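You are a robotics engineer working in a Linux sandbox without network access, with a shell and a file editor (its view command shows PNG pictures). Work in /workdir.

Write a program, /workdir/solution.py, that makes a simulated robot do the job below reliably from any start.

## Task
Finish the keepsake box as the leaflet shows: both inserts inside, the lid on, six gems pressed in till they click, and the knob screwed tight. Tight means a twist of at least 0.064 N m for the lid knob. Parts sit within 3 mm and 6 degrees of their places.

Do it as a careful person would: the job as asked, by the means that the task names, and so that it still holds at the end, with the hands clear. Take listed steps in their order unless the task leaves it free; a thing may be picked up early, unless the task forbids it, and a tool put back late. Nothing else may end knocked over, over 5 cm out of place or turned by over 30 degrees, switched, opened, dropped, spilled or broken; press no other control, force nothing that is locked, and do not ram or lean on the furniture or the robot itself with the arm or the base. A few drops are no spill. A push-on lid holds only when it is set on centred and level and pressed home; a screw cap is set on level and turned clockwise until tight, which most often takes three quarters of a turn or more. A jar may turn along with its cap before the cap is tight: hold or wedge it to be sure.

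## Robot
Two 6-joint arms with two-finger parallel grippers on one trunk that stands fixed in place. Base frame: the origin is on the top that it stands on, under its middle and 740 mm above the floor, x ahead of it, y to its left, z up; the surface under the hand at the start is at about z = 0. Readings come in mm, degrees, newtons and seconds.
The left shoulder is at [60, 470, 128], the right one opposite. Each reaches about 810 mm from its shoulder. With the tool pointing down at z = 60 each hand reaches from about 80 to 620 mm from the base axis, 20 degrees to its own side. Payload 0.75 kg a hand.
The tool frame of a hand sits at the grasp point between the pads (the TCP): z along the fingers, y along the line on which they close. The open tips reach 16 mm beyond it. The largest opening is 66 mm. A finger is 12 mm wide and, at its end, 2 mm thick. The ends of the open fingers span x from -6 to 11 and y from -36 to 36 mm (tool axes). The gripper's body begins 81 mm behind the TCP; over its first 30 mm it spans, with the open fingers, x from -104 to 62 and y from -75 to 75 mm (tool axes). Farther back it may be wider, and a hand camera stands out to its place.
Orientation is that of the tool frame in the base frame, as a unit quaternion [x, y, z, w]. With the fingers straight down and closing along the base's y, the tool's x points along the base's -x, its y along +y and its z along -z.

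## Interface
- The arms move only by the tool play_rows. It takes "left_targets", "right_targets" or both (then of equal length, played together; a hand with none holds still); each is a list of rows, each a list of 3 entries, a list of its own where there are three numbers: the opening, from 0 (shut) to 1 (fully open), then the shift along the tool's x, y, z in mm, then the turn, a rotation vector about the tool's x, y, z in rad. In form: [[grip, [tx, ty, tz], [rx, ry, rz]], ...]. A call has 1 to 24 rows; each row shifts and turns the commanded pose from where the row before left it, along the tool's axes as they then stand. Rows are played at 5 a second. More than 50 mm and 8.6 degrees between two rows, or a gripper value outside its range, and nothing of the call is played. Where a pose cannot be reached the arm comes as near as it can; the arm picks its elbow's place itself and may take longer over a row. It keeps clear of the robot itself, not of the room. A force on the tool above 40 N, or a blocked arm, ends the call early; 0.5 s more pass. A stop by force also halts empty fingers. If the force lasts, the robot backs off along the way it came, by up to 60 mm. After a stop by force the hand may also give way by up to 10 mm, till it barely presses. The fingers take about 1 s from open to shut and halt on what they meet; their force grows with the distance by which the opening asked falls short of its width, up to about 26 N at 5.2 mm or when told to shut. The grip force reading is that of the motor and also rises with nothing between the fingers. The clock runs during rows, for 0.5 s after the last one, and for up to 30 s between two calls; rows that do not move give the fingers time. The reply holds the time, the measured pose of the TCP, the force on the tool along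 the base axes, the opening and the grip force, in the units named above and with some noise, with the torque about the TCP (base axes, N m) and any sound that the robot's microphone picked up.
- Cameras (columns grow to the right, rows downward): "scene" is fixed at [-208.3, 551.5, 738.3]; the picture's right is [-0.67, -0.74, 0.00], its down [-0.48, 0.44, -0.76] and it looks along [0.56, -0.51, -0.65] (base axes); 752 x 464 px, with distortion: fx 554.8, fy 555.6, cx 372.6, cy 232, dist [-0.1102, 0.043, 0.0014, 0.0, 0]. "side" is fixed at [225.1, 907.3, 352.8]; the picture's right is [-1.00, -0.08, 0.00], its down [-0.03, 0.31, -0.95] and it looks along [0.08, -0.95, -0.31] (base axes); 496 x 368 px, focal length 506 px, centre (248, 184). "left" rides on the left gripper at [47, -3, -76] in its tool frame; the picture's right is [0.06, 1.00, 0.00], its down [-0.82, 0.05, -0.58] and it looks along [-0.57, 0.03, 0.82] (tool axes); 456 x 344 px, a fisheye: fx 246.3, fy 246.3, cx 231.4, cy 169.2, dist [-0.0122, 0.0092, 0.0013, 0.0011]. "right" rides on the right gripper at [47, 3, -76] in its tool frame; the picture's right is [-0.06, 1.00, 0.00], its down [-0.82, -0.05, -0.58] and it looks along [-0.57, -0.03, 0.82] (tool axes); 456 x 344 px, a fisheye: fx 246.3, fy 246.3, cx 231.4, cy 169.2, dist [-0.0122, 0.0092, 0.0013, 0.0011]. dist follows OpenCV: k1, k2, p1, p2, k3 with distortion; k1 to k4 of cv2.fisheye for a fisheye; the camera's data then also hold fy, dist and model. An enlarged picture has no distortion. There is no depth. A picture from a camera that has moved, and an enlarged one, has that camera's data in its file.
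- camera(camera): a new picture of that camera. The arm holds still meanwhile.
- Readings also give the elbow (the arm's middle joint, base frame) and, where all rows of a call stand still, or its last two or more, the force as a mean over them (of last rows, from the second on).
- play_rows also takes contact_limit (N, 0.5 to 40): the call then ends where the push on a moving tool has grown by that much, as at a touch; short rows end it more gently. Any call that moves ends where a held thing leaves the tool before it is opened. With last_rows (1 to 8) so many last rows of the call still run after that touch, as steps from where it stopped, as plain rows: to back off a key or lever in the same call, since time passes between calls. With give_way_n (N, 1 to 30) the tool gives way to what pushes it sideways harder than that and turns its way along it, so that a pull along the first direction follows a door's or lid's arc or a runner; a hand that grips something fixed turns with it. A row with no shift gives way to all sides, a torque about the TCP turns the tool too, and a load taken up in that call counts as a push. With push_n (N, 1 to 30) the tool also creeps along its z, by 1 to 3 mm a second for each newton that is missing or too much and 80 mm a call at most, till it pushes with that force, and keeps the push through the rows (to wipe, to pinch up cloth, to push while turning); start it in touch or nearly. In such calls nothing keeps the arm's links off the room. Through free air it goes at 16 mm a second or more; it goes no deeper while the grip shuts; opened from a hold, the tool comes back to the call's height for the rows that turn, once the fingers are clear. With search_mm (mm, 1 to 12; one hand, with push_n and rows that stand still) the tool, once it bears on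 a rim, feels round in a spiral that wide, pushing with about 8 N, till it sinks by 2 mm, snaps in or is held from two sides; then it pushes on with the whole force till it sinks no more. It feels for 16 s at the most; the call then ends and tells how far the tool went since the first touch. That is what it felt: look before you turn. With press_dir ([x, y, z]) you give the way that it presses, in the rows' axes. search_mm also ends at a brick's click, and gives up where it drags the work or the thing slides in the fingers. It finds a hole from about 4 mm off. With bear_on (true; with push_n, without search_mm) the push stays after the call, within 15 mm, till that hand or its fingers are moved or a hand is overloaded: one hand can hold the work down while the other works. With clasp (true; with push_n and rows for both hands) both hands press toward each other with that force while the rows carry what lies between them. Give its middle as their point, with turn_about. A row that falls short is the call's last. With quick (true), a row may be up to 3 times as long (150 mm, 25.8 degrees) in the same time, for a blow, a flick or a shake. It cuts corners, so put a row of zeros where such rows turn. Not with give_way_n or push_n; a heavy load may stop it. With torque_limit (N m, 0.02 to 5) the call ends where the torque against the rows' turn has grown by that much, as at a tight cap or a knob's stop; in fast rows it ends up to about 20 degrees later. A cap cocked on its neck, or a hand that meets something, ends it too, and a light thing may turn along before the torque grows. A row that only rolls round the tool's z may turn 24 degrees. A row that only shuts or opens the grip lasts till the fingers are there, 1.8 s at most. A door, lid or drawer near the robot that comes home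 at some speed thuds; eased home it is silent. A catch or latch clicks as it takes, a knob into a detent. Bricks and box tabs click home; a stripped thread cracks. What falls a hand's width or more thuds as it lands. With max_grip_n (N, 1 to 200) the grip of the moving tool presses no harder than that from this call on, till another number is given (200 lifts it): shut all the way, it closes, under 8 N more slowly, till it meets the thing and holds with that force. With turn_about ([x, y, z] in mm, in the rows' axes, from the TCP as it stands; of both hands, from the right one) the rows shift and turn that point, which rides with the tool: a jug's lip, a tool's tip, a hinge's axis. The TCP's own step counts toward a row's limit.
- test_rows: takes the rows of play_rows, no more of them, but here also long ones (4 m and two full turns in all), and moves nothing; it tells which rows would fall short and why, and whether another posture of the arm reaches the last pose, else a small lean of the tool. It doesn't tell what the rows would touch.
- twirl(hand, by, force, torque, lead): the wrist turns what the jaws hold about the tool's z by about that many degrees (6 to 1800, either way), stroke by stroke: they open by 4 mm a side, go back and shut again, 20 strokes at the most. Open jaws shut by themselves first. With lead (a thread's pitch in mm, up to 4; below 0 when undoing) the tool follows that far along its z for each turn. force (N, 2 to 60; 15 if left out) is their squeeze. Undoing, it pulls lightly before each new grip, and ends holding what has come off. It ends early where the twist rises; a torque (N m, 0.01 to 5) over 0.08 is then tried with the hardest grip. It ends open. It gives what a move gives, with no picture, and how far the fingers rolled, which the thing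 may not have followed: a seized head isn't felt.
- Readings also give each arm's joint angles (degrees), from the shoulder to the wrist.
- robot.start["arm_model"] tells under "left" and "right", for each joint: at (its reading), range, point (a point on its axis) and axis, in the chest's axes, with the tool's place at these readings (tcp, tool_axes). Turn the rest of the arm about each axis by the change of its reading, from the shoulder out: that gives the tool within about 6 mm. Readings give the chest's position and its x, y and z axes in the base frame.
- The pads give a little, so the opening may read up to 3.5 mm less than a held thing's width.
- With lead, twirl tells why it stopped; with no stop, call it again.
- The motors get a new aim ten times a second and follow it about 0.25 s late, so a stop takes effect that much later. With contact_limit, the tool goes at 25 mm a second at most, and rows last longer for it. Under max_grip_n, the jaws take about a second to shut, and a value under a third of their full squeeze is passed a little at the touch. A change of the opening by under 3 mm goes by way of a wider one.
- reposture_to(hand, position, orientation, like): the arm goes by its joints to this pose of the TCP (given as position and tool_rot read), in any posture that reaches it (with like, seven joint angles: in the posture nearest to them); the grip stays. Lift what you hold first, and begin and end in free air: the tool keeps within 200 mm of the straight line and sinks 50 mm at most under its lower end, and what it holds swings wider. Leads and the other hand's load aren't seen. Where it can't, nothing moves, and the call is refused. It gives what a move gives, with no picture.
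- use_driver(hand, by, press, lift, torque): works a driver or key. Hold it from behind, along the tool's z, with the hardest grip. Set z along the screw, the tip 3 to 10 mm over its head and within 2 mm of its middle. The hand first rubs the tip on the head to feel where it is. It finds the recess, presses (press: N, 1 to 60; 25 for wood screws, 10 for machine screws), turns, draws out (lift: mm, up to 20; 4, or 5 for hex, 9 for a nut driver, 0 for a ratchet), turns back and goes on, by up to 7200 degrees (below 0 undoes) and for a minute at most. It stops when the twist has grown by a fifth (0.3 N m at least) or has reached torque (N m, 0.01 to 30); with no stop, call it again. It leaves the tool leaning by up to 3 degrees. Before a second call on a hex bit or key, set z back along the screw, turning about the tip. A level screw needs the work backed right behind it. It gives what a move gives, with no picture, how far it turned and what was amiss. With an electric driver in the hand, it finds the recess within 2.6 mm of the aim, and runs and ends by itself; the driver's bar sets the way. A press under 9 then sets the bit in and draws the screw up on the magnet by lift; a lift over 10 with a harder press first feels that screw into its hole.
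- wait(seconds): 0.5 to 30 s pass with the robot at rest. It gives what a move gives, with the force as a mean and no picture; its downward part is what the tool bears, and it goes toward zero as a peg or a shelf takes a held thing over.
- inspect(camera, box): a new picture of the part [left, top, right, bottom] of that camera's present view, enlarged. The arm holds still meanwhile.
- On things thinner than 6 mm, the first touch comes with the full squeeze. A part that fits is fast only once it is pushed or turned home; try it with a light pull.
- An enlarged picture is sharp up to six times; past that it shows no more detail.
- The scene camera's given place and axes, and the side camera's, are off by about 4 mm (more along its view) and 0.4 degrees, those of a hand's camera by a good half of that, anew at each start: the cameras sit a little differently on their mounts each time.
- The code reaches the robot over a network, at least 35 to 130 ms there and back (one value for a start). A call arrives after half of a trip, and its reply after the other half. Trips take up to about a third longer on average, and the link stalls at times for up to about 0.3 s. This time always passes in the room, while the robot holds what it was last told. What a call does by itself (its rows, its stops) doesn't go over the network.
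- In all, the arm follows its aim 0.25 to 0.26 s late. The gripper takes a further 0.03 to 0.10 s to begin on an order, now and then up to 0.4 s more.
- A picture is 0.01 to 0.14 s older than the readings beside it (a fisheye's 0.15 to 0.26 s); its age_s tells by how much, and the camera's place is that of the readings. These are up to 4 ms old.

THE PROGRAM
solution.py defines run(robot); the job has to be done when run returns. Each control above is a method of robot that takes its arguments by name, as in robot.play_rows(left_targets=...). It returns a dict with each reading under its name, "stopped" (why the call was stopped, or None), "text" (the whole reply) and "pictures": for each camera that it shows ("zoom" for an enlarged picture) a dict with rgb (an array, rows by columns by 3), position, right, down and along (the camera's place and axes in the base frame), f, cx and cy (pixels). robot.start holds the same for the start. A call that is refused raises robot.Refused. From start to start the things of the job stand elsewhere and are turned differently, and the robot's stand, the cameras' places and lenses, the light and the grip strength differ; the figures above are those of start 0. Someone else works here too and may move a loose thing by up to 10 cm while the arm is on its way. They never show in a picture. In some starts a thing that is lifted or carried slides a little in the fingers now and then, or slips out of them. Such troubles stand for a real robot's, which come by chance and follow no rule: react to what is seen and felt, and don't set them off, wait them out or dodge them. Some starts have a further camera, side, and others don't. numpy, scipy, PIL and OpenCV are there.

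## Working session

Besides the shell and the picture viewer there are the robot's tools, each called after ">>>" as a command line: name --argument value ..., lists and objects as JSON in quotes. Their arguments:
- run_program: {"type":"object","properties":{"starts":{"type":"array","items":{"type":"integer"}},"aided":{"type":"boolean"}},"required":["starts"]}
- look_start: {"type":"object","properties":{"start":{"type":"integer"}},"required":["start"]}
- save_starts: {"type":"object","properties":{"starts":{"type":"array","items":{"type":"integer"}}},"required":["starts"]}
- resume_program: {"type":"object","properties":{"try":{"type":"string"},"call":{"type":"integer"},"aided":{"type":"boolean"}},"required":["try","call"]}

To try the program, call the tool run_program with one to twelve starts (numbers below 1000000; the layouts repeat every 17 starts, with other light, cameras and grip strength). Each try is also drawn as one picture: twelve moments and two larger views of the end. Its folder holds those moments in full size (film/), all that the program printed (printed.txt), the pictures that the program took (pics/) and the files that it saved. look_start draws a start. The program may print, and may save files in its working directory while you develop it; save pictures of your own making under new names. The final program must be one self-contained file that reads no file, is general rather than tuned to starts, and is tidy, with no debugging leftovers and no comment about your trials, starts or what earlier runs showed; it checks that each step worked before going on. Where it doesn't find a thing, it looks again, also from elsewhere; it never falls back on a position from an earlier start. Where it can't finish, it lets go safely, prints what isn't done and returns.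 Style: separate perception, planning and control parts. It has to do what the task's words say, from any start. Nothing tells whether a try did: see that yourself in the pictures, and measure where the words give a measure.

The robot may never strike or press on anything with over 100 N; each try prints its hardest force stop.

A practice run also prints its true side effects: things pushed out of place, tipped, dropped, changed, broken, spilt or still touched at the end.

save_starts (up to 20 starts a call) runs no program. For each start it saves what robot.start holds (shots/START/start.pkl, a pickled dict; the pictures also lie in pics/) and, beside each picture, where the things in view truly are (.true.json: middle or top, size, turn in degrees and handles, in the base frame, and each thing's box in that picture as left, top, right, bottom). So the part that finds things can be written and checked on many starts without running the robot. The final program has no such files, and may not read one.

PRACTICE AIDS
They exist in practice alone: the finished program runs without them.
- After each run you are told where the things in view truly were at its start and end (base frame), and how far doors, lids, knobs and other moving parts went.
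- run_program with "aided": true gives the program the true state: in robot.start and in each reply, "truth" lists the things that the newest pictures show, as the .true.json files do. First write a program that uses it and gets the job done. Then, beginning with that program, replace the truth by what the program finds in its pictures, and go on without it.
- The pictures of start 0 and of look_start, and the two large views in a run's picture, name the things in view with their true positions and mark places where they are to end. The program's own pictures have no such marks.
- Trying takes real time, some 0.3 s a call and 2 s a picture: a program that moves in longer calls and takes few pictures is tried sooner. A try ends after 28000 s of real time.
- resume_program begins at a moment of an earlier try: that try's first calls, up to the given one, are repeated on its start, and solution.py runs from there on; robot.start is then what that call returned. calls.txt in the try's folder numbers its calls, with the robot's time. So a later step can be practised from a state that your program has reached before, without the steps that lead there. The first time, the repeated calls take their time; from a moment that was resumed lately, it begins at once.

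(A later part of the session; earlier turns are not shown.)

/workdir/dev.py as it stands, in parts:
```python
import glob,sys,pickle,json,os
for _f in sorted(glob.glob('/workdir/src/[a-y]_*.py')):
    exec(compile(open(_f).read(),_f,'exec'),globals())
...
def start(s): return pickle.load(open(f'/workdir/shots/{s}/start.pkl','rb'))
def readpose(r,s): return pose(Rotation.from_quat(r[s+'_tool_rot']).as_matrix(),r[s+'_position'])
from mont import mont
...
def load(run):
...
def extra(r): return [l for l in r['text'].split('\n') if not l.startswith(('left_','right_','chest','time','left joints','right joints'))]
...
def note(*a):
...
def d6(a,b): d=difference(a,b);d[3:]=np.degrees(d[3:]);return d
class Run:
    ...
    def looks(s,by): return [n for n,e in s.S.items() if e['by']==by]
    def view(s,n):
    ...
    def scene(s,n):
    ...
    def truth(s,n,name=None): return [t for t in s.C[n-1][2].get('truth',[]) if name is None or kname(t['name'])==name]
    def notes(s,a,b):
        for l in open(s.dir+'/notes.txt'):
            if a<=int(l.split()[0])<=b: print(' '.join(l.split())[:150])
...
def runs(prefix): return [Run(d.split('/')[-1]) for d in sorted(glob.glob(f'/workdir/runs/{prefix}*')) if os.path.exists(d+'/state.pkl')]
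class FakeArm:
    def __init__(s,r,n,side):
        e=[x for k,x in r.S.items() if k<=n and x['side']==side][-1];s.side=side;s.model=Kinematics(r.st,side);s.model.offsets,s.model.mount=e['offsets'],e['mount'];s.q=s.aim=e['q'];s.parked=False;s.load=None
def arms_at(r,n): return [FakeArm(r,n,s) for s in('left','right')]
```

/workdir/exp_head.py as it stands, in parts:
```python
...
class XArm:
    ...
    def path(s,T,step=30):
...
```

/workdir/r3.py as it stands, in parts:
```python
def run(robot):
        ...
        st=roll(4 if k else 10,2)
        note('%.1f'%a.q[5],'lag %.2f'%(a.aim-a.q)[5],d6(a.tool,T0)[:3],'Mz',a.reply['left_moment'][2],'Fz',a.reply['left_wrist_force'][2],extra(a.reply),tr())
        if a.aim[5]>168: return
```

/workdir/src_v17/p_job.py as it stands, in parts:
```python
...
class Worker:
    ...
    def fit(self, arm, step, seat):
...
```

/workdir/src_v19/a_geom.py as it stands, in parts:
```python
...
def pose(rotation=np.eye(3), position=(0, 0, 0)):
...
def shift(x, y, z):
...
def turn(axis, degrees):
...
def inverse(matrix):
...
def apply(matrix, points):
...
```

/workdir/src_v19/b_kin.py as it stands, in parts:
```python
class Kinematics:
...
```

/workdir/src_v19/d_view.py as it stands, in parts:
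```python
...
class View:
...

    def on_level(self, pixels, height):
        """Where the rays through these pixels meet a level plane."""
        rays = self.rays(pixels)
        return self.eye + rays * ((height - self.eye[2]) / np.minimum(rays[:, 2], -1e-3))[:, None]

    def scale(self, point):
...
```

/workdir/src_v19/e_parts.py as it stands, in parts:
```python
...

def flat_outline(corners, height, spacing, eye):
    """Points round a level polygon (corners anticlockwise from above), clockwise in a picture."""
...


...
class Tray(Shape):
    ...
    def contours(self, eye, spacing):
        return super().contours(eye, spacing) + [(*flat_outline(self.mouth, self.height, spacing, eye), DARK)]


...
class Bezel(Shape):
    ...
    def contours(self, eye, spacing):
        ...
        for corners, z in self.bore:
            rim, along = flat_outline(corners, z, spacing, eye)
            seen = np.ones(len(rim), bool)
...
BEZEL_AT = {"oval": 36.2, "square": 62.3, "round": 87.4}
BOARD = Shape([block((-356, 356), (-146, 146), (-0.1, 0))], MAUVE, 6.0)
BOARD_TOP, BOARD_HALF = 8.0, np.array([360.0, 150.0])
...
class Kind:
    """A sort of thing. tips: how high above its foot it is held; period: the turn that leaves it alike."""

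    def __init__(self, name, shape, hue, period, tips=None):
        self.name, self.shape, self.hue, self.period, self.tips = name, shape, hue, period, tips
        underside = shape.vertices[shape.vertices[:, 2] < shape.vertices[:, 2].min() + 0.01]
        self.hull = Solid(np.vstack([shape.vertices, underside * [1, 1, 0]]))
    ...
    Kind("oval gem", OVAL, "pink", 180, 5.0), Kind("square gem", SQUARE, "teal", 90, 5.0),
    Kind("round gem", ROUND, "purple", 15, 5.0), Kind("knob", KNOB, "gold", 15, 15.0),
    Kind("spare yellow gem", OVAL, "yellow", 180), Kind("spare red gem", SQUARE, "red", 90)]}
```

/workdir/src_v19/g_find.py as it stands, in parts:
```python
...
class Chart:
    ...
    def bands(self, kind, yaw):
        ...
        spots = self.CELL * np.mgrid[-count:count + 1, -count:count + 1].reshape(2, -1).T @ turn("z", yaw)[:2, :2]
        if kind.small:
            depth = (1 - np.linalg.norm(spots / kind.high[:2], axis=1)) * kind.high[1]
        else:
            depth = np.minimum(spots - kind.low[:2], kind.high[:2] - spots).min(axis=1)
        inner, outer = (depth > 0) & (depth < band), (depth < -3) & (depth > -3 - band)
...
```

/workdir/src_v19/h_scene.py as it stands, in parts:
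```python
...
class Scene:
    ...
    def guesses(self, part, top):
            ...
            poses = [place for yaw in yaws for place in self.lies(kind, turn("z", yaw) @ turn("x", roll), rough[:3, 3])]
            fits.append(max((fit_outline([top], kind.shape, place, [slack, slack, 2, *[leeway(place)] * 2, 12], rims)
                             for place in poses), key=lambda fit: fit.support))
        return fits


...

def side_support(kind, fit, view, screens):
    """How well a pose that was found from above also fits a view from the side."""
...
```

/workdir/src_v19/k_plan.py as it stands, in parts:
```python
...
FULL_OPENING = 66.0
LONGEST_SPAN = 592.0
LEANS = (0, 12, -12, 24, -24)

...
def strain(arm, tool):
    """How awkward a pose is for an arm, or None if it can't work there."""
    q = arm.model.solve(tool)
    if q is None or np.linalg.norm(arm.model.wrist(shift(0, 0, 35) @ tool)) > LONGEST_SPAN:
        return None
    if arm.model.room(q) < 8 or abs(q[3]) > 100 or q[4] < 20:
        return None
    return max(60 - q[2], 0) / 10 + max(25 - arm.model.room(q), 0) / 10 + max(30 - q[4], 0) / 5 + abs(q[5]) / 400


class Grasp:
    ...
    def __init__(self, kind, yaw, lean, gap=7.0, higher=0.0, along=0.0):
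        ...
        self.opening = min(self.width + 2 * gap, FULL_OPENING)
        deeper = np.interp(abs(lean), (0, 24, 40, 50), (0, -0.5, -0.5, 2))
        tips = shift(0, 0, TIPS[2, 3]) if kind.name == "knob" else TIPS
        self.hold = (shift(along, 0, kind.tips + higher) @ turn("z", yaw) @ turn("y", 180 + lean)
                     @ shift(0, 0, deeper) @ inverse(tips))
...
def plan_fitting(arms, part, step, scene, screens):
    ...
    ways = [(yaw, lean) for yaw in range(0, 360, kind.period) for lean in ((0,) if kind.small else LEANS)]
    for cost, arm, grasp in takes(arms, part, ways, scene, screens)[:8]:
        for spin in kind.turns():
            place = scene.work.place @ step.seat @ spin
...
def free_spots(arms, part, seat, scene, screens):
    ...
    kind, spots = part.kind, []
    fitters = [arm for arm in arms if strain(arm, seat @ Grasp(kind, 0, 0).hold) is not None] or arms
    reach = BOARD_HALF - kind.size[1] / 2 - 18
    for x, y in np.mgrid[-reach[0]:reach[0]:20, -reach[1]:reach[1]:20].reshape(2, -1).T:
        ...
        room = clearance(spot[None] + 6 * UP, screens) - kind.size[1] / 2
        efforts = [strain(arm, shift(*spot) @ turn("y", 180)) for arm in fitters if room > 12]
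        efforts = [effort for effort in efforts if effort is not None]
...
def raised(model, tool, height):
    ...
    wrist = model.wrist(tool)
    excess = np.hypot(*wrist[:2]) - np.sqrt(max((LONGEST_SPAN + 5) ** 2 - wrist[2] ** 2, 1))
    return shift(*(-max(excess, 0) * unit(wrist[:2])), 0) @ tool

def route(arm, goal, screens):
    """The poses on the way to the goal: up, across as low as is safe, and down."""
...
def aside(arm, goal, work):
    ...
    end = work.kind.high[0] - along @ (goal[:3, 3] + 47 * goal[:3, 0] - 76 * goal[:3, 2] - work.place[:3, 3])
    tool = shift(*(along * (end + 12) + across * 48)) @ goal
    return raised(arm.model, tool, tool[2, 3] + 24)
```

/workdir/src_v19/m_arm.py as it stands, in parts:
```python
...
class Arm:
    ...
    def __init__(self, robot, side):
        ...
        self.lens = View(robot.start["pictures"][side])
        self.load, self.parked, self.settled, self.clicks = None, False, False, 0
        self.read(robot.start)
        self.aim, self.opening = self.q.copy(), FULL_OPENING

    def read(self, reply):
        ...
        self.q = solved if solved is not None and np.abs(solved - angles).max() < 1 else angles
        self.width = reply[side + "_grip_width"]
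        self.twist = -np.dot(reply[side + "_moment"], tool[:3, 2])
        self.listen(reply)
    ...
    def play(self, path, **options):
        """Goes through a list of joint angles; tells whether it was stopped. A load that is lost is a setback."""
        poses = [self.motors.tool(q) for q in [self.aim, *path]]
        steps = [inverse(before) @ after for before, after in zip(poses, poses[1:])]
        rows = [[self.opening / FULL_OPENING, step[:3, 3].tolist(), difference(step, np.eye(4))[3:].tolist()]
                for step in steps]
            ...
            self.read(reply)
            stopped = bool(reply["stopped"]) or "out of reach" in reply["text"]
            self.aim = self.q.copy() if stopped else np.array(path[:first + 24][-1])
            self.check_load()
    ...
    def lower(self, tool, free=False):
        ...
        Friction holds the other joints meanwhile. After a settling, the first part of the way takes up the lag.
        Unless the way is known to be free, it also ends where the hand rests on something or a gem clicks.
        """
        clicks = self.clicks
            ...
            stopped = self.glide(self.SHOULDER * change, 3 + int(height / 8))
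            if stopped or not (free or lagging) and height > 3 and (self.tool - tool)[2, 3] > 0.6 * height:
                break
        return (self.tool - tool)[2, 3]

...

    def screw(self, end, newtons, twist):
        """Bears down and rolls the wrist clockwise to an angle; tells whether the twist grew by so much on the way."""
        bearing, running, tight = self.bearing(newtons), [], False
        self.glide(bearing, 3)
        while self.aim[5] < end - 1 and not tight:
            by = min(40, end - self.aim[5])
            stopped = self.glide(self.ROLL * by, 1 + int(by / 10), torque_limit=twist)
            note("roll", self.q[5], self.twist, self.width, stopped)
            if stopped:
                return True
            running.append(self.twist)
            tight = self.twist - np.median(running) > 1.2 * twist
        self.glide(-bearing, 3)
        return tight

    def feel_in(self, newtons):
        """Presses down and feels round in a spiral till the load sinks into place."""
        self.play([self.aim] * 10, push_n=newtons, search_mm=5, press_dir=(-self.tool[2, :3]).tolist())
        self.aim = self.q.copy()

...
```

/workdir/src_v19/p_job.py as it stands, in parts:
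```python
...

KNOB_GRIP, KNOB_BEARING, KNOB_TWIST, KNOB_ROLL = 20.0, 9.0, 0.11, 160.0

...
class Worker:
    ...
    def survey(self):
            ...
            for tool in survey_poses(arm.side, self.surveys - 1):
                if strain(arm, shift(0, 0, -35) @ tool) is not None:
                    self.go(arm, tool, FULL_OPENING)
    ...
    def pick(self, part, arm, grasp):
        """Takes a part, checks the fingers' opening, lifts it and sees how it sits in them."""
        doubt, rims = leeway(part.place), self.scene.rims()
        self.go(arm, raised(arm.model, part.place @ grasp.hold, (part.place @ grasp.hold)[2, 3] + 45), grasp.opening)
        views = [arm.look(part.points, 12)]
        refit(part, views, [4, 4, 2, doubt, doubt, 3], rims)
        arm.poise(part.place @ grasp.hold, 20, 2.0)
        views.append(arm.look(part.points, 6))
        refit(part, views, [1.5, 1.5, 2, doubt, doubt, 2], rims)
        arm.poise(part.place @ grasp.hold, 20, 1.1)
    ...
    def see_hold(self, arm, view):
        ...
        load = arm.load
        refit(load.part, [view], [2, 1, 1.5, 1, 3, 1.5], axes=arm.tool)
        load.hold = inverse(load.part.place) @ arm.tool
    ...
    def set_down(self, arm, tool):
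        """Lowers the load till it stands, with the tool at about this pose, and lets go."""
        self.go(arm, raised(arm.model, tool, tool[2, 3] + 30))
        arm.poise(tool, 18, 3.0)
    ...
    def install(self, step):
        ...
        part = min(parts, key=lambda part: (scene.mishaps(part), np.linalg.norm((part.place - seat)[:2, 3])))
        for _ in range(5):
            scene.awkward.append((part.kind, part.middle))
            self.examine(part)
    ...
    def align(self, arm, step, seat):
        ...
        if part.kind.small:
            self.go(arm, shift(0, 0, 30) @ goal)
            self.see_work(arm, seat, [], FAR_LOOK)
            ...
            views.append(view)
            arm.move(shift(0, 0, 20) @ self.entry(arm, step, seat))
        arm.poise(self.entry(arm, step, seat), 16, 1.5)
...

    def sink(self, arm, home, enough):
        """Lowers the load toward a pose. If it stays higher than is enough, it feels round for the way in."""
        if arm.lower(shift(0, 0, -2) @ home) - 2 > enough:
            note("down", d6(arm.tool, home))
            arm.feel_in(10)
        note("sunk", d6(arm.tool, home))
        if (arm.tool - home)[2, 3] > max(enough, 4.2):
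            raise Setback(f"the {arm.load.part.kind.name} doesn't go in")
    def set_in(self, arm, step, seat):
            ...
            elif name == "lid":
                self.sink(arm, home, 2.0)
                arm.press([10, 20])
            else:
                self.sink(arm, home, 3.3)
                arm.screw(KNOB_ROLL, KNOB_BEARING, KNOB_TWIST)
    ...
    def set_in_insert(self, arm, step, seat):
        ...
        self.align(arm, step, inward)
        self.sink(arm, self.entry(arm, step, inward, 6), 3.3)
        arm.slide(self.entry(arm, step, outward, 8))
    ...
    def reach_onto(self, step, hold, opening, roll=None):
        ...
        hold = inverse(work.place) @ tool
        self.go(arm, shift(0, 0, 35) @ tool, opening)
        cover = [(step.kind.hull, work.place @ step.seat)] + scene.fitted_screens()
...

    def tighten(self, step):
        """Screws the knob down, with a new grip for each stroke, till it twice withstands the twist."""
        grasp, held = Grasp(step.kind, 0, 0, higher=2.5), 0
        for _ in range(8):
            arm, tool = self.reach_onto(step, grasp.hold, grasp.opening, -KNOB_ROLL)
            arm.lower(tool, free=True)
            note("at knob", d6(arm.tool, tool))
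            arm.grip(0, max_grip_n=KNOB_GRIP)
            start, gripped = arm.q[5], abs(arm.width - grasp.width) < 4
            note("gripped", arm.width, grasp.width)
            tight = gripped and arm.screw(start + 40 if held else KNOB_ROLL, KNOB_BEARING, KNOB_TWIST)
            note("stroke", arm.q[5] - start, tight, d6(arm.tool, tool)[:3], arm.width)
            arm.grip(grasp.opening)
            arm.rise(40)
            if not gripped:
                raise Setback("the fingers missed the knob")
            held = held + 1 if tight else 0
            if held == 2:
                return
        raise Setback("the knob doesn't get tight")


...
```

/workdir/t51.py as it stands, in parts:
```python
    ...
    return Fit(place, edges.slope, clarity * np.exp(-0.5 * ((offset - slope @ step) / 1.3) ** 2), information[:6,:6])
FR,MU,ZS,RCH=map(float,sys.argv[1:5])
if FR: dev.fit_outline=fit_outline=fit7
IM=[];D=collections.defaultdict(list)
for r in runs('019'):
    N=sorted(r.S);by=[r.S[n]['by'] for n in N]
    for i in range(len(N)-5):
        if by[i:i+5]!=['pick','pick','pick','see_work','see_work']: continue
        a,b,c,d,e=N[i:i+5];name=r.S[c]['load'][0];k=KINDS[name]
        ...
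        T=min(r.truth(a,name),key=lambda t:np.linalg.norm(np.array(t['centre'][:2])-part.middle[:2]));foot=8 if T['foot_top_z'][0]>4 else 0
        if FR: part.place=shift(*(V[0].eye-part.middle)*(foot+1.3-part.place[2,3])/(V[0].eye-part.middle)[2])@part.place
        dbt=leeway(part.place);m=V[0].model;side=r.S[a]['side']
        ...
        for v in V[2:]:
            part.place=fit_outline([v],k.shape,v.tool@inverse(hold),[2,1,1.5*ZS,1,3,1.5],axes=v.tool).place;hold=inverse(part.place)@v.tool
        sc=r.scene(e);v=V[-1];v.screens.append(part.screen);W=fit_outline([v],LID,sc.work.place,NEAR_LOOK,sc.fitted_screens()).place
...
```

View /workdir/v/a.png

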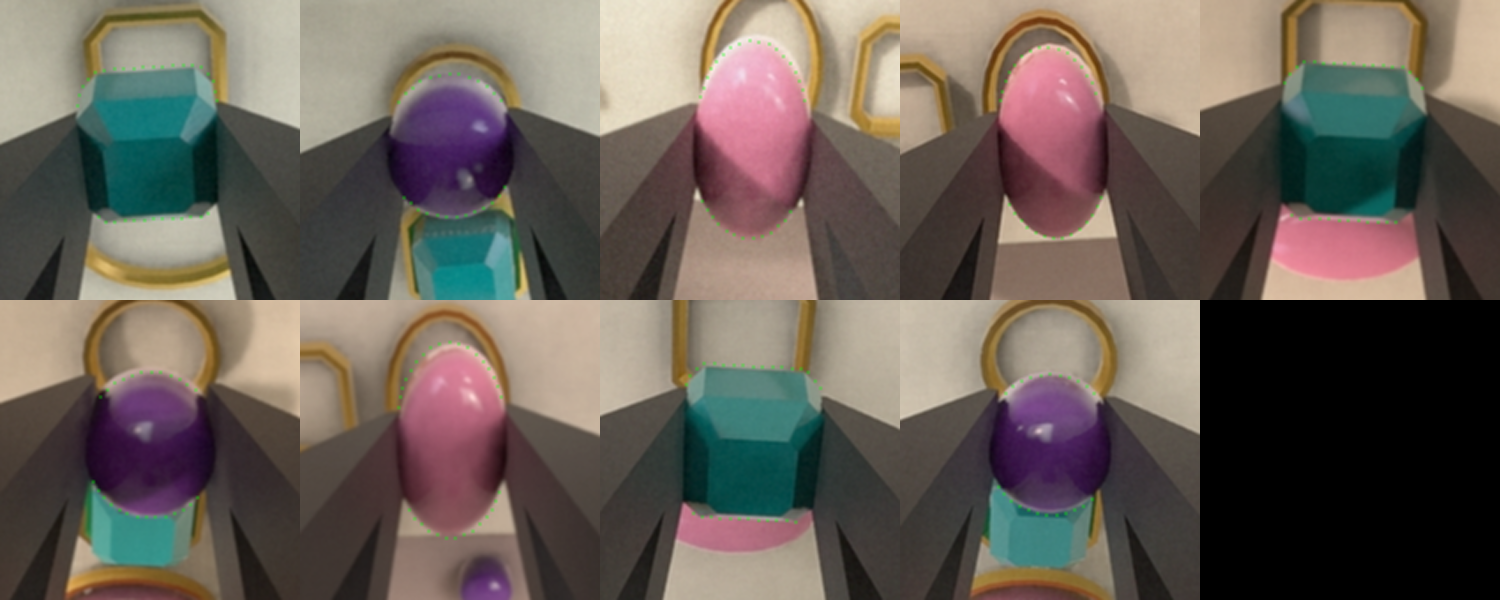

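```bash
cd /workdir && export OMP_NUM_THREADS=1; python3 - <<'E'
s=open('t51.py').read()
s=s.replace("FR,MU,ZS,RCH=map(float,sys.argv[1:5])","""FR,MU,ZS,RCH=map(float,sys.argv[1:5])
class Crown(Shape):
    def contours(self,eye,spacing): return [(p[p[:,2]>1],a[p[:,2]>1],c) for p,a,c in super().contours(eye,spacing)]
CR={k:Crown(KINDS[k].shape.solids,KINDS[k].shape.colour) for k in KINDS if k.endswith('gem') or k=='knob'}
NOFOOT=int(os.environ.get('NOFOOT',0));ZH=float(os.environ.get('ZH',ZS))""")
s=s.replace("if FR: part.place=shift","if ZS<1: part.place=shift").replace("fit_outline([v],k.shape,v.tool@inverse(hold),[2,1,1.5*ZS,1,3,1.5]","fit_outline([v],CR[name] if NOFOOT else k.shape,v.tool@inverse(hold),[2,1,1.5*ZH,.3,float(os.environ.get('TY',3)),1.5]")
open('t51.py','w').write(s)
E
(NOFOOT=1 TY=0.3 python3 t51.py 0 0 0.02 3 > /tmp/a.txt 2>&1 & NOFOOT=0 TY=0.3 python3 t51.py 0 0 0.02 3 > /tmp/b.txt 2>&1; wait; cat /tmp/a.txt /tmp/b.txt)
(NOFOOT=0 TY=0.3 python3 t51.py 0.25 0 0.02 3 > /tmp/a.txt 2>&1 & NOFOOT=1 TY=0.3 ZH=0.2 python3 t51.py 0 0 0.02 3 > /tmp/b.txt 2>&1; wait; cat /tmp/a.txt /tmp/b.txt)
```

```text
['0', '0', '0.02', '3']
oval gem    15 z, tool xyz err: mean [ 1.3  -0.89 -0.02  1.42] sd [0.01 1.17 0.51 1.37] max [1.32 2.72 0.9  3.68]
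square gem  16 z, tool xyz err: mean [ 1.28  0.67 -0.02  0.76] sd [0.01 1.05 1.44 1.29] max [1.31 2.44 2.8  3.42]
round gem   16 z, tool xyz err: mean [ 1.3  -0.44 -0.18  0.97] sd [0.   0.5  0.66 0.97] max [1.31 1.19 1.23 2.8 ]
knob        6 z, tool xyz err: mean [ 1.29 -0.11 -0.16  1.07] sd [0.   0.72 0.66 0.87] max [1.3  1.15 1.01 2.62]
['0', '0', '0.02', '3']
oval gem    15 z, tool xyz err: mean [ 1.3  -1.27  0.01  1.42] sd [0.01 1.16 0.61 1.37] max [1.32 2.9  1.19 3.68]
square gem  16 z, tool xyz err: mean [ 1.28 -0.2  -0.32  0.79] sd [0.01 0.76 0.62 1.29] max [1.31 1.29 1.58 3.43]
round gem   16 z, tool xyz err: mean [ 1.3  -0.43 -0.19  0.96] sd [0.   0.55 0.78 0.97] max [1.31 1.28 1.63 2.8 ]
knob        6 z, tool xyz err: mean [ 1.29 -0.1  -0.12  1.08] sd [0.   0.57 0.6  0.86] max [1.3  0.85 0.98 2.61]
['0.25', '0', '0.02', '3']
oval gem    15 z, tool xyz err: mean [ 1.3  -1.27  0.01  1.41] sd [0.   0.96 0.5  1.38] max [1.3  2.79 0.82 3.65]
square gem  16 z, tool xyz err: mean [ 1.3   0.15 -0.21  0.39] sd [0.   0.8  0.58 1.37] max [1.31 1.57 1.65 2.91]
round gem   16 z, tool xyz err: mean [ 1.3  -0.62 -0.18  1.  ] sd [0.   0.56 0.7  0.99] max [1.31 1.57 1.3  2.91]
knob        6 z, tool xyz err: mean [ 1.3  -0.09 -0.1   1.36] sd [0.   0.63 0.7  0.85] max [1.3  0.99 1.24 2.59]
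['0', '0', '0.02', '3']
oval gem    15 z, tool xyz err: mean [ 1.3  -0.88 -0.02  1.4 ] sd [0.01 1.14 0.5  1.34] max [1.32 2.67 0.9  3.6 ]
square gem  16 z, tool xyz err: mean [ 1.28  0.66 -0.12  0.78] sd [0.01 1.05 1.39 1.28] max [1.31 2.45 2.8  3.41]
round gem   16 z, tool xyz err: mean [ 1.3  -0.44 -0.18  0.96] sd [0.   0.49 0.66 0.97] max [1.31 1.18 1.23 2.79]
knob        6 z, tool xyz err: mean [ 1.29 -0.11 -0.17  1.1 ] sd [0.   0.63 0.64 0.76] max [1.3  0.99 1.   2.48]
```

```bash
cd /workdir && export OMP_NUM_THREADS=1; cat > t52.py <<'E'
from dev import *
def edge(board,p): l=apply(inverse(board),p)[:2];return (BOARD_HALF-np.abs(l)).min()
ims=[]
for r in runs('019'):
    B=[t for t in r.st['truth'] if 'board' in t['name']][0];TB=shift(*B['centre'])@turn('z',B['yaw']);TB=TB if B['size'][0]>500 else TB@turn('z',90)
    for l in open(r.dir+'/notes.txt'):
        w=l.replace('[',' [ ').split()
        if w[1]!='examine' or 'insert' in l or 'lid' in l: continue
        n=int(w[0]);name='knob' if 'knob' in l else ' '.join(w[2:4]);k=KINDS[name];sc=r.scene(n);v=r.view(n)
        T=[t for t in r.truth(n,name) if t['centre'][2]<30]
        if not T: continue
        mid=v.on_level(v.size/2,10)[0];T=min(T,key=lambda t:np.linalg.norm(t['centre']-mid))
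        if abs(edge(TB,T['centre']))>22: continue
        part=min([p for p in sc.loose if p.kind is k],key=lambda p:np.linalg.norm(p.middle-mid))
        try: g=max(sc.guesses(part,v),key=lambda f:f.support)
        except Setback: continue
        m=apply(g.place,k.middle);m=v.eye+(m-v.eye)*(T['centre'][2]+1.3-v.eye[2])/(m[2]-v.eye[2])
        f=fit_outline([v],BOARD,sc.board.place,[4,4,.03,.01,.01,.01],[(k.hull,g.place)])
        print(r.name[-2:],n,name,'true %.0f (z%d t%d) est %.1f refit %.1f sup %.2f n %d'%(edge(TB,T['centre']),T['centre'][2],T['tilt'],edge(sc.board.place,m),edge(f.place,m),f.support,f.count))
E
python3 t52.py
```

```text
68 440 square gem true 10 (z14 t0) est 10.5 refit 8.1 sup 0.97 n 25
69 498 round gem true 10 (z14 t0) est 8.5 refit 7.9 sup 0.98 n 23
69 534 round gem true 10 (z14 t0) est 8.3 refit 8.0 sup 0.99 n 23
71 154 oval gem true 21 (z14 t0) est 19.2 refit 18.7 sup 0.81 n 998
71 392 round gem true 10 (z14 t0) est 8.0 refit 8.0 sup 0.85 n 37
74 144 oval gem true -10 (z8 t90) est -10.3 refit -12.7 sup 0.91 n 1151
74 539 knob true 17 (z22 t0) est 18.4 refit 15.3 sup 0.80 n 242
76 363 round gem true 15 (z14 t0) est 16.5 refit 18.9 sup 0.07 n 87
76 493 round gem true 21 (z16 t90) est 20.5 refit 19.5 sup 0.94 n 920
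77 223 oval gem true -6 (z12 t31) est -5.5 refit -7.1 sup 0.99 n 39
77 279 square gem true 8 (z14 t0) est 7.7 refit 5.9 sup 0.82 n 653
79 382 square gem true 19 (z14 t0) est 20.0 refit 17.2 sup 0.89 n 1066
```

```bash
cd /workdir && export OMP_NUM_THREADS=1; cat > t53.py <<'E'
from dev import *
import dev
ins=float(sys.argv[1]);B=Shape([block((ins-360,360-ins),(ins-150,150-ins),(-0.1,0))],MAUVE,6.0);KINDS['board'].shape=B
R=[]
for r in runs('019'):
    S=r.looks('survey');g=np.split(S,np.where(np.diff(S)>12)[0]+1)[0][:10]
    M={}
    for s in('left','right'): M[s]=Kinematics(r.st,s);M[s].mount=arms_at(r,150)[s=='right'].model.mount
    def V(n):
        e=r.S[n];p=list(r.C[n-1][2]['pictures'].values())[0];return HandView({**p,'rgb':cv2.imdecode(p['rgb'],1)},M[e['side']],e['q'],e['width'])
    sc=Scene();sc.find_loose=lambda c:0;sc.take_in([V(n) for n in g])
    for n in r.looks('reach_onto')[:7]+[n for n in r.looks('pick') if not r.S[n]['load']][2:6:2]:
        v=V(n);nm='earring insert' if len(r.S[n]['fitted'])==1 else 'lid';T=r.truth(n,nm)
        if not T or T[0]['tilt']>1: continue
        T=T[0];P=shift(*T['centre'][:2],T['foot_top_z'][0])@turn('z',T['yaw']);f=fit_outline([v],KINDS[nm].shape,P,[5,5,3,1,1,1])
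        if f.support>.55: R.append([r.S[n]['side']=='left',r.S[n]['by']=='pick',*d6(f.place,P)])
R=np.array(R)
for a in (0,1):
  for b in (0,1): x=R[(R[:,0]==a)&(R[:,1]==b)][:,2:];print(ins,'left' if a else 'right','pick' if b else 'lid ',len(x),x.mean(0),x.std(0))
E
(python3 t53.py 4 > /tmp/a.txt 2>&1 & python3 t53.py 6 > /tmp/b.txt 2>&1; wait; cat /tmp/a.txt /tmp/b.txt);(python3 t53.py 5 > /tmp/a.txt 2>&1 & python3 t53.py 5.5 > /tmp/b.txt 2>&1; wait; cat /tmp/a.txt /tmp/b.txt)
```

```text
4.0 right lid  16 [ 0.52  0.01  1.9  -0.24  0.56 -0.15] [3.46 1.88 0.55 0.43 0.97 0.27]
4.0 right pick 6 [ 0.54  1.15  0.98  0.42 -0.13 -0.19] [3.06 1.34 0.42 0.32 0.15 0.2 ]
4.0 left lid  34 [-0.36  0.61  2.33  0.17  0.37 -0.38] [2.91 0.92 0.79 0.48 0.71 0.36]
4.0 left pick 9 [ 1.62 -0.13  1.6  -0.27  0.52 -0.09] [3.32 1.14 0.78 0.29 0.47 0.41]
6.0 right lid  16 [-0.73  0.57 -2.04 -0.02  0.56 -0.12] [3.56 1.45 0.7  0.47 0.89 0.26]
6.0 right pick 6 [-1.36  1.35 -2.41  0.35  0.01 -0.24] [3.23 1.35 0.67 0.2  0.14 0.22]
6.0 left lid  34 [-1.4   1.03 -1.12  0.12  0.41 -0.4 ] [3.16 0.76 0.94 0.38 0.69 0.34]
6.0 left pick 9 [-0.11  0.37 -1.77 -0.22  0.68 -0.06] [3.52 1.07 0.7  0.25 0.41 0.4 ]
5.0 right lid  16 [-0.07  0.53 -0.4  -0.12  0.57 -0.13] [3.58 1.65 0.78 0.44 0.95 0.28]
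5.0 right pick 6 [-0.34  1.31 -0.86  0.37 -0.08 -0.21] [3.29 1.41 0.62 0.23 0.13 0.21]
5.0 left lid  34 [-0.81  0.91  0.6   0.12  0.4  -0.35] [3.07 0.89 0.75 0.4  0.71 0.35]
5.0 left pick 9 [ 0.8   0.19 -0.01 -0.25  0.61 -0.03] [3.5  1.28 0.73 0.29 0.42 0.4 ]
5.5 right lid  16 [-0.38  0.62 -1.26 -0.09  0.57 -0.12] [3.59 1.4  0.86 0.44 0.92 0.26]
5.5 right pick 6 [-0.73  1.36 -1.56  0.37 -0.04 -0.23] [3.22 1.41 0.66 0.22 0.15 0.21]
5.5 left lid  34 [-0.92  0.99 -0.51  0.15  0.42 -0.35] [3.1  0.9  0.61 0.35 0.68 0.35]
5.5 left pick 9 [ 0.5   0.28 -1.01 -0.2   0.66 -0.03] [3.48 1.1  0.75 0.24 0.44 0.41]
```

```bash
cd /workdir && export OMP_NUM_THREADS=1; cat > t54.py <<'E'
from dev import *
for r in runs(sys.argv[1]):
    last=None;o=[]
    for n in sorted(r.S):
        T=r.truth(n,'box')
        if not T: continue
        p=np.r_[T[0]['centre'][:2],T[0]['yaw']]
        if last is not None and np.abs(p-last[1]).max()>1.5: o.append('%d-%d f%d %s'%(last[0],n,len(r.S[last[0]]['fitted']),(p-last[1]).astype(int)))
        last=(n,p)
    print(r.name[-3:],*o)
    print('    slides:',*[' '.join(l.split())[:70]+';' for l in open(r.dir+'/notes.txt') if l.split()[1]=='fit' and r.S.get(int(l.split()[0]),{}).get('by')=='see_work' and r.S[int(l.split()[0])]['load'][0] in l and max(abs(float(x)) for x in l.replace('[',' ').split()[-6:-4] if x!=']')>2.0 and not l.rstrip().endswith(' ]')])
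E
python3 t54.py 019; python3 - <<'E'
from dev import *
for r in runs('019'):
    print(r.name[-2:],*[' '.join(l.replace('[',' ').split()[:5])+';' for l in open(r.dir+'/notes.txt') if int(l.split()[0])<150 and l.split()[1] in('down','sunk')])
E
```

```text
t68 44-67 f0 [-1  4  0]
    slides:
t69 42-61 f0 [1 4 0] 126-142 f2 [ 3 -4  3]
    slides:
t71 41-60 f0 [-1  4  0] 86-107 f1 [-1 -6  0] 133-148 f2 [-7  4  5] 581-603 f9 [  5   2 231]
    slides:
t74 42-57 f0 [0 2 0] 84-103 f1 [-1 -4  0]
    slides:
t76 42-60 f0 [0 2 0] 82-99 f1 [ 0 -5  0]
    slides:
t77 42-63 f0 [0 3 0] 89-105 f1 [-1 -4  0]
    slides:
t79 44-60 f0 [ 0  7 -1] 86-103 f1 [ 0 -4  0] 125-144 f2 [-3  2  1]
    slides: 39 fit ring insert 0.72 0.59 177 [ 0.16 -2.7 -0.83 1.25 0.07 0.05]; 550 fit round gem 0.75 0.61 47 [ 0.85 2.41 -1.17 2.41 -0.07 0.02];
t83 44-62 f0 [0 2 0] 88-109 f1 [-1 -5  0]
    slides:
68 54 sunk 0.45 -0.67 -1.2; 63 down -0.7 2.17 1.12; 93 sunk -0.47 -0.17 -1.94; 97 down 0.27 -0.58 0.31; 134 sunk 0.69 -0.48 1.95;
69 50 sunk 0.67 -0.25 -1.02; 57 down -0.37 -0.08 1.16; 91 sunk -1.01 -1.23 -2.; 98 down -1.73 -2.32 2.86; 134 down 0.26 -0.43 2.08; 135 sunk 4.08 -4.43 0.58;
71 47 sunk 0.72 -0.2 -1.71; 56 down 0.39 1.87 3.23; 96 sunk -0.96 -1.67 -2.81; 103 down -0.71 -3.34 -0.07; 139 down -0.38 -0.11 3.08; 140 sunk -5.88 2.48 1.47;
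74 46 sunk -0.67 0.1 -1.4; 53 down -0.39 0.59 0.73; 91 sunk -0.37 -2.33 -4.46; 99 down 0.68 -1.61 1.65; 132 sunk -0.19 0.55 1.21;
76 49 sunk -0.76 0.44 -1.64; 56 down 0.09 0.35 1.65; 85 sunk -0.25 1.73 -3.48; 95 down -0.19 -0.79 3.07; 127 sunk -0.11 0.22 0.31;
77 51 sunk -0.81 0.82 -1.33; 58 down 0.59 0.3 1.3; 95 sunk 0.85 0.53 -2.24; 100 down -1.12 -2.28 0.7; 135 sunk 1.45 -0.48 0.01;
79 48 sunk -0.86 0.92 -1.97; 55 down 1.74 1.48 0.14; 93 sunk -0.13 -0.29 -2.58; 98 down -0.24 -1.67 0.49; 133 down 0.14 -1.37 2.49; 134 sunk -4.85 1.99 1.53;
83 52 sunk -1.5 0.4 -1.89; 58 down -0.62 0.46 0.4; 94 sunk 0.22 -0.5 -2.37; 103 down 0.94 -0.59 2.45; 143 sunk -0.38 0.11 1.03;
```

```bash
cd /workdir && export OMP_NUM_THREADS=1; python3 - <<'E'
from dev import *
for r in runs('019')+runs('018'):
    L=[l.replace('[',' ').replace(']',' ').split() for l in open(r.dir+'/notes.txt')]
    i=[k for k,w in enumerate(L) if w[1]=='pressed']
    if not i: continue
    i=i[0];j=max(k for k in range(i) if L[k][1]=='entry');side=r.S[max(n for n in r.S if n<int(L[j][0]))]['side']
    z0=r.C[int(L[j][0])-1][2][side+'_position'][2]-float(L[j][4])-6
    o=[]
    for n in range(int(L[j][0]),int(L[i+1][0])+3):
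        kw,x=r.C[n-1][1:];o.append('%s%.1f/%d'%('F' if 'search_mm' in kw else '',x[side+'_position'][2]-z0,x[side+'_wrist_force'][2]))
        if 'search_mm' in kw: t=extra(x)
    print(r.name[-2:],*o)
print(t)
E
```

```text
68 3.3/-3 1.9/0 1.3/10 -0.4/19 -0.4/6 -0.2/-1
69 6.2/1 2.2/4 2.1/8 F0.6/12 0.6/20 0.5/27 0.7/9 0.9/8
71 4.1/-1 3.1/1 F1.5/10 1.5/18 1.3/25 1.3/10 1.6/0
74 6.6/1 1.2/3 1.1/5 0.2/18 -1.2/23 -1.0/2 -0.9/0
76 5.2/-1 0.6/3 0.6/4 0.4/8 0.4/11 0.2/19 -1.0/26 -1.0/10 -5.2/4
77 5.3/-1 0.5/1 0.1/1 0.1/6 0.0/8 -0.4/17 -2.0/26 -1.8/3 -4.3/3
79 7.4/1 2.6/4 2.5/10 F1.5/9 1.4/22 1.3/29 1.5/10 -13.6/2
83 6.5/0 1.0/1 1.0/8 0.4/16 0.2/23 0.5/8 -2.1/4
51 6.6/0 1.1/7 1.1/5 1.0/15 -0.1/27 -0.2/6 -2.8/4
52 5.9/-1 0.2/4 -0.4/6 -0.5/14 -0.9/22 -0.9/4 -4.4/2
54 7.9/3 7.4/11 F1.6/1 1.4/5 1.2/15 1.2/2 1.3/-1
57 6.7/2 1.6/5 0.9/10 -0.2/17 -1.5/25 -1.2/6 -0.9/0
59 6.6/2 0.6/7 0.4/9 0.3/21 -0.6/26 -0.5/7 -5.7/1
60 7.6/5 7.5/10 F3.1/11 2.9/18 2.7/28 2.9/9 2.8/10
62 7.6/6 4.7/5 F1.2/10 1.1/18 1.0/25 1.1/9 0.9/11
64 7.0/7 6.2/14 F0.8/0 0.6/8 0.5/18 0.8/-2 0.9/-1
65 6.7/0 6.1/5 F0.2/1 -0.0/11 -0.3/19 0.3/0 0.6/-1
67 3.8/0 0.9/2 0.8/7 0.6/17 -1.1/25 -1.3/9 -3.1/3
['the left tool went since the first touch: [0.5, -1.1, -5.6]', 'stopped in row 10 (left hand): it sank and bears again, or is held from two sides; the commanded pose is now the measured one']
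```

```bash
cd /workdir && cat > sub.py <<'E'
def sub(f,a,b):
    f='/workdir/src/'+f+'.py';s=open(f).read();assert s.count(a)==1,(f,a,s.count(a));open(f,'w').write(s.replace(a,b))
E
python3 - <<'E'
from sub import sub
sub('e_parts','block((-356, 356), (-146, 146), (-0.1, 0))','block((-355, 355), (-145, 145), (-0.1, 0))')
# unused bits
sub('e_parts','def flat_outline(corners, height, spacing, eye):','def flat_outline(corners, height, spacing):')
sub('e_parts','flat_outline(self.mouth, self.height, spacing, eye)','flat_outline(self.mouth, self.height, spacing)')
sub('e_parts','flat_outline(corners, z, spacing, eye)','flat_outline(corners, z, spacing)')
sub('e_parts','''    """A sort of thing. tips: how high above its foot it is held; period: the turn that leaves it alike."""

    def __init__(self, name, shape, hue, period, tips=None):
        self.name, self.shape, self.hue, self.period, self.tips = name, shape, hue, period, tips
''','''    """A sort of thing. period: the turn that leaves it alike.

    It is held at the height pinch above its foot, with the fingertips reaching so far beyond that.
    """

    def __init__(self, name, shape, hue, period, pinch=0.0, beyond=0.0):
        self.name, self.shape, self.hue, self.period, self.pinch, self.beyond = name, shape, hue, period, pinch, beyond
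''')
sub('e_parts','Kind("knob", KNOB, "gold", 15, 15.0)','Kind("knob", KNOB, "gold", 15, 21.5, 6.5)')
sub('k_plan','deeper = np.interp(abs(lean), (0, 24, 40, 50), (0, -0.5, -0.5, 2))','deeper = kind.beyond or np.interp(abs(lean), (0, 24, 40, 50), (0, -0.5, -0.5, 2))')
sub('k_plan','shift(along, 0, kind.tips + higher)','shift(along, 0, kind.pinch + higher)')
sub('d_view','''    def on_level(self, pixels, height):
        """Where the rays through these pixels meet a level plane."""
        rays = self.rays(pixels)
        return self.eye + rays * ((height - self.eye[2]) / np.minimum(rays[:, 2], -1e-3))[:, None]
''','''    def slid(self, place, height):
        """The pose moved along the line of sight to a height."""
        sight = place[:3, 3] - self.eye
        return shift(*(sight * (height - place[2, 3]) / sight[2])) @ place
''')
# heights of small parts
sub('h_scene','''            fits.append(max((fit_outline([top], kind.shape, place, [slack, slack, 2, *[leeway(place)] * 2, 12], rims)
                             for place in poses), key=lambda fit: fit.support))
        return fits
''','''            tried = [fit_outline([top], kind.shape, place, [slack, slack, 2, *[leeway(place)] * 2, 12], rims)
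                     for place in poses]
            best = np.argmax([fit.support for fit in tried])
            if kind.small:
                lower = (apply(tried[best].place, kind.middle) - apply(poses[best], kind.middle))[2]
                tried[best].place = top.slid(tried[best].place, tried[best].place[2, 3] - lower)
            fits.append(tried[best])
        return fits
''')
sub('h_scene','''def side_support(''','''def depth_leeway(kind):
    """Millimetres by which a picture may change a part's height. A small part's outline doesn't tell its distance."""
    return 0.03 if kind.small else 1.8


def side_support(''')
sub('p_job','''        doubt, rims = leeway(part.place), self.scene.rims()
        self.go(arm, raised(arm.model, part.place @ grasp.hold, (part.place @ grasp.hold)[2, 3] + 45), grasp.opening)
''','''        doubt, rims = [depth_leeway(part.kind), *[leeway(part.place)] * 2], self.scene.rims()
        self.go(arm, above(arm, part.place @ grasp.hold, 45), grasp.opening)
''')
sub('p_job','[4, 4, 2, doubt, doubt, 3]','[4, 4, *doubt, 3]')
sub('p_job','[1.5, 1.5, 2, doubt, doubt, 2]','[1.5, 1.5, *doubt, 2]')
sub('p_job','[2, 1, 1.5, 1, 3, 1.5]','[2, 1, depth_leeway(load.part.kind), 1, 3, 1.5]')
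sub('p_job','self.go(arm, raised(arm.model, tool, tool[2, 3] + 30))','self.go(arm, above(arm, tool, 30))')
sub('p_job','self.go(arm, shift(0, 0, 30) @ goal)','self.go(arm, above(arm, goal, 30))')
sub('p_job','arm.move(shift(0, 0, 20) @ self.entry(arm, step, seat))','arm.move(above(arm, self.entry(arm, step, seat), 20))')
sub('p_job','self.go(arm, shift(0, 0, 35) @ tool, opening)','self.go(arm, above(arm, tool, 35), opening)')
sub('p_job','if strain(arm, shift(0, 0, -35) @ tool) is not None:','if strain(arm, tool) is not None:')
sub('p_job','        for _ in range(5):\n            scene.awkward','        for _ in range(8):\n            scene.awkward')
sub('k_plan','''    tool = shift(*(along * (end + 12) + across * 48)) @ goal
    return raised(arm.model, tool, tool[2, 3] + 24)''','''    return above(arm, shift(*(along * (end + 12) + across * 48)) @ goal, 24)''')
sub('k_plan','''def route(arm, goal, screens):''','''def above(arm, tool, rise):
    return raised(arm.model, tool, tool[2, 3] + rise)


def route(arm, goal, screens):''')
sub('k_plan','(LONGEST_SPAN + 5) ** 2','(LONGEST_SPAN + 1) ** 2')
sub('k_plan','LONGEST_SPAN = 592.0\n','LONGEST_SPAN, EASY_REACH, SHOULDER_ROOM = 599.0, 560.0, 112.0\n')
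sub('k_plan','''    q = arm.model.solve(tool)
    if q is None or np.linalg.norm(arm.model.wrist(shift(0, 0, 35) @ tool)) > LONGEST_SPAN:
        return None
    if arm.model.room(q) < 8 or abs(q[3]) > 100 or q[4] < 20:
        return None
    return max(60 - q[2], 0) / 10 + max(25 - arm.model.room(q), 0) / 10 + max(30 - q[4], 0) / 5 + abs(q[5]) / 400
''','''    model = arm.model
    q, span = model.solve(tool), np.linalg.norm(model.wrist(tool))
    if q is None or span > LONGEST_SPAN or model.room(q) < 8 or abs(q[3]) > 100 or q[4] < 20:
        return None
    if span < 300 and np.linalg.norm(apply(tool, BODY) - model.shoulder, axis=1).min() < SHOULDER_ROOM:
        return None
    if any(np.abs(q - barred).max() < 8 for barred in arm.barred):
        return None
    elbow = max(60 - q[2], 45 - q[2] + (45 - q[2]), q[2] - 140, 0)
    return elbow / 10 + max(25 - model.room(q), 0) / 10 + max(30 - q[4], 0) / 5 + abs(q[5]) / 400


def fitters(arms, seat):
    """The arms that reach a seat with ease, or else the nearer one."""
    reaches = [np.linalg.norm((seat[:3, 3] - arm.model.shoulder)[:2]) for arm in arms]
    return [arm for arm, reach in zip(arms, reaches) if reach <= max(EASY_REACH, min(reaches))]
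''')
sub('k_plan','elbow = max(60 - q[2], 45 - q[2] + (45 - q[2]), q[2] - 140, 0)','elbow = max(60 - q[2], 3 * (48 - q[2]), 2 * (q[2] - 140), 0)')
sub('k_plan','''    for cost, arm, grasp in takes(arms, part, ways, scene, screens)[:8]:
''','''    if kind.small:
        arms = fitters(arms, scene.work.place @ step.seat)
    for cost, arm, grasp in takes(arms, part, ways, scene, screens)[:8]:
''')
sub('k_plan','''    fitters = [arm for arm in arms if strain(arm, seat @ Grasp(kind, 0, 0).hold) is not None] or arms
''','')
sub('k_plan','for arm in fitters if room > 12]','for arm in fitters(arms, seat) if room > 12]')
# arm
sub('m_arm','''        self.load, self.parked, self.settled, self.clicks = None, False, False, 0
''','''        self.load, self.parked, self.settled, self.clicks = None, False, False, 0
        self.barred, self.twists = [], [self.ROLL_FRICTION] * 7
''')
sub('m_arm','''    YIELD =''','''    ROLL_FRICTION = 0.12  # N m
    YIELD =''')
sub('m_arm','''        self.width = reply[side + "_grip_width"]
''','''        self.width, self.push = reply[side + "_grip_width"], reply[side + "_wrist_force"][2]
''')
sub('m_arm','''            stopped = bool(reply["stopped"]) or "out of reach" in reply["text"]
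''','''            short = "out of reach" in reply["text"]
            self.barred += [path[-1]] * short
            stopped = short or bool(reply["stopped"])
''')
sub('m_arm','''        """Goes through a list of joint angles; tells whether it was stopped. A load that is lost is a setback."""''',
'''        """Goes through a list of joint angles; tells whether it was stopped.

        A goal that proves out of reach is barred from later plans. A load that is lost is a setback.
        """''')
sub('m_arm','''        Unless the way is known to be free, it also ends where the hand rests on something or a gem clicks.
''','''        It ends early at a gem's click, or where the hand stays behind: on a free way, only if it is also pushed back.
''')
sub('m_arm','''            if stopped or not (free or lagging) and height > 3 and (self.tool - tool)[2, 3] > 0.6 * height:
                break
''','''            behind = not lagging and (self.tool - tool)[2, 3] > 0.6 * height
            if stopped or behind and (self.push > 11 if free else height > 3):
                break
''')
s=open('/workdir/src/m_arm.py').read();a=s.index('    def screw(');b=s.index('    def feel_in')
sub('m_arm',s[a:b],'''    def screw(self, end, newtons, twist):
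        """Bears down and rolls the wrist clockwise to an angle, never back.

        It ends early, and says so, once the twist has three times running been about so much above its usual value.
        """
        bearing, tight = self.bearing(newtons), False
        self.glide(bearing, 3)
        while self.aim[5] < end - 1 and not tight:
            rising = self.twists[-1] - np.median(self.twists) > 0.6 * twist
            if self.glide(self.ROLL * min(8 if rising else 27, end - self.aim[5]), 3):
                raise Setback("the hand was stopped while turning")
            note("roll", self.q[5], self.twist, self.width, False)
            self.twists.append(self.twist)
            excess = self.twists[-3:] - np.median(self.twists)
            tight = excess.min() > 0.6 * twist and excess.mean() > twist
        self.glide(-bearing, 3)
        return tight

''')
sub('p_job','KNOB_GRIP, KNOB_BEARING, KNOB_TWIST, KNOB_ROLL = 20.0, 9.0, 0.11, 160.0','KNOB_GRIP, KNOB_BEARING, KNOB_TWIST, KNOB_ROLL = 26.0, 12.0, 0.09, 160.0')
s=open('/workdir/src/p_job.py').read();a=s.index('    def tighten(');b=s.index('\n\n# ====',a)
sub('p_job',s[a:b],'''    def tighten(self, step):
        """Screws the knob down, with a new grip for each stroke, till it withstands the twist."""
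        grasp = Grasp(step.kind, 0, 0, higher=2.5)
        for _ in range(6):
            arm, tool = self.reach_onto(step, grasp.hold, grasp.opening, -KNOB_ROLL)
            arm.lower(tool, free=True)
            note("at knob", d6(arm.tool, tool))
            arm.grip(0, max_grip_n=KNOB_GRIP)
            start = arm.q[5]
            gripped = abs(arm.width - grasp.width) < 4
            note("gripped", arm.width, grasp.width)
            tight = gripped and arm.screw(KNOB_ROLL, KNOB_BEARING, KNOB_TWIST)
            note("stroke", arm.q[5] - start, tight, d6(arm.tool, tool)[:3], arm.width)
            arm.grip(grasp.opening)
            arm.rise(40)
            if tight:
                return
            if not gripped:
                raise Setback("the fingers missed the knob")
        raise Setback("the knob doesn't get tight")
''')
sub('p_job','''    def sink(self, arm, home, enough):
        """Lowers the load toward a pose. If it stays higher than is enough, it feels round for the way in."""
        if arm.lower(shift(0, 0, -2) @ home) - 2 > enough:
''','''    def sink(self, arm, home):
        """Lowers the load toward a pose. If it stays on a rim, it feels round for the way in."""
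        if arm.lower(shift(0, 0, -2) @ home) - 2 > 3.4:
''')
sub('p_job','> max(enough, 4.2):','> 4.2:')
sub('p_job','self.sink(arm, home, 2.0)','self.sink(arm, home)')
sub('p_job','self.sink(arm, home, 3.3)','self.sink(arm, home)')
sub('p_job','self.sink(arm, self.entry(arm, step, inward, 6), 3.3)','self.sink(arm, self.entry(arm, step, inward, 6))')
E
sed -i 's/s.parked=False;s.load=None/s.parked=False;s.load=None;s.barred=[]/' dev.py; grep -n "tips" src/*.py | grep -v "fingertips\|Fingertips"; cat t37.py
```

```text
src/f_calib.py:28:    fit = fit_outline([View(view.picture, model.mount) for view in views], tips, np.eye(4), [3, 3, 3, 0.1, 0.1, 0.1])
src/k_plan.py:91:        tips = shift(0, 0, TIPS[2, 3]) if kind.name == "knob" else TIPS
src/k_plan.py:93:                     @ shift(0, 0, deeper) @ inverse(tips))
from dev import *
from types import SimpleNamespace as NS
import time
def truths(s):
    seen={}
    for f in glob.glob(f'shots/{s}/pics/*.true.json'):
        d=json.load(open(f));d=d if isinstance(d,list) else d.get('things',d)
        for t in d: seen[(t['name'],tuple(t.get('centre',[0])))]=t
    return list(seen.values())
def scene_of(s):
    T=truths(s);sc=Scene();g=lambda n:[t for t in T if kname(t['name'])==n]
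    tp=lambda t:shift(*t['centre'][:2],t['foot_top_z'][0])@turn('z',t['yaw'])
    sc.board=Thing(KINDS['board'],shift(0,0,8)@tp(g('board')[0]));sc.work=Thing(KINDS['box'],tp(g('box')[0]));sc.leaflet=Thing(KINDS['leaflet'],tp(g('leaflet')[0])@shift(0,-96,0))
    for n in STOCK:
        for t in g(n):
            k=KINDS[n];roll={180:180,90:90}.get(t['tilt'],0);A=turn('z',t['yaw']+(90 if k.shape is OVAL else 0))@turn('x',roll)
            L=sc.lies(k,A,np.array(t['centre'],float));P=min(L,key=lambda p:abs(tilt_of(p)-t['tilt'])+abs(apply(p,k.middle)[2]-t['centre'][2])/10)
            sc.loose.append(Thing(k,P))
    return sc
if __name__=='__main__':
  for s in map(int,sys.argv[1:]):
    st=start(s);sc=scene_of(s);arms=[]
    for side in('left','right'):
        m=Kinematics(st,side);arms.append(NS(model=m,side=side,q=m.from_readings(st[side+'_joint angles']),parked=False))
    out=[];t0=time.time();worst=0
    for step in STEPS:
        c=[t for t in sc.loose if t.kind is step.kind];o=step.kind.name[:3]+':'
        if not c: out.append(o+'unseen')
        else:
          part=min(c,key=lambda t:np.linalg.norm((t.place-sc.work.place@step.seat)[:2,3]))
          for n in range(5):
            scr=sc.screens(part);t1=time.time()
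            try: top_vantage(arms,part,scr)
            except Setback: o+='[notop]'
            if part.kind.small and not side_vantage(arms,part,scr,[]): o+='[noside]'
            p=plan_fitting(arms,part,step,sc,scr) or plan_shifting(arms,part,step,sc,scr);worst=max(worst,time.time()-t1)
            if not p: o+='FAIL%s t%d'%(part.place[:2,3].round(),tilt_of(part.place));break
            o+=p.arm.side[0].upper()+('%d'%p.grasp.lean if p.grasp.lean else '')+('g' if p.grasp.opening-p.grasp.width<7.9+0.2 and part.kind.name!='lid' else '')+('(%.0f)'%p.cost if p.cost>8 else '')+' '
            if p.final: break
            R=p.place;ax=R[:3,2];tl=tilt_of(R);part.place=part.kind.laid(nudged(pose(R[:3,:3]),np.r_[0,0,0,unit(np.cross(UP,ax))*np.radians(round(tl/90)*90-tl)]),np.r_[apply(R,part.kind.middle)[:2],8])
          sc.loose.remove(part);out.append(o)
        sc.fitted.append((step.kind,step.seat))
        if step.kind.name=='lid': sc.work=Thing(step.kind,sc.work.place@step.seat)
    print(s,'|'.join(out),'%.0fs worst %.0f'%(time.time()-t0,worst),flush=True)
```

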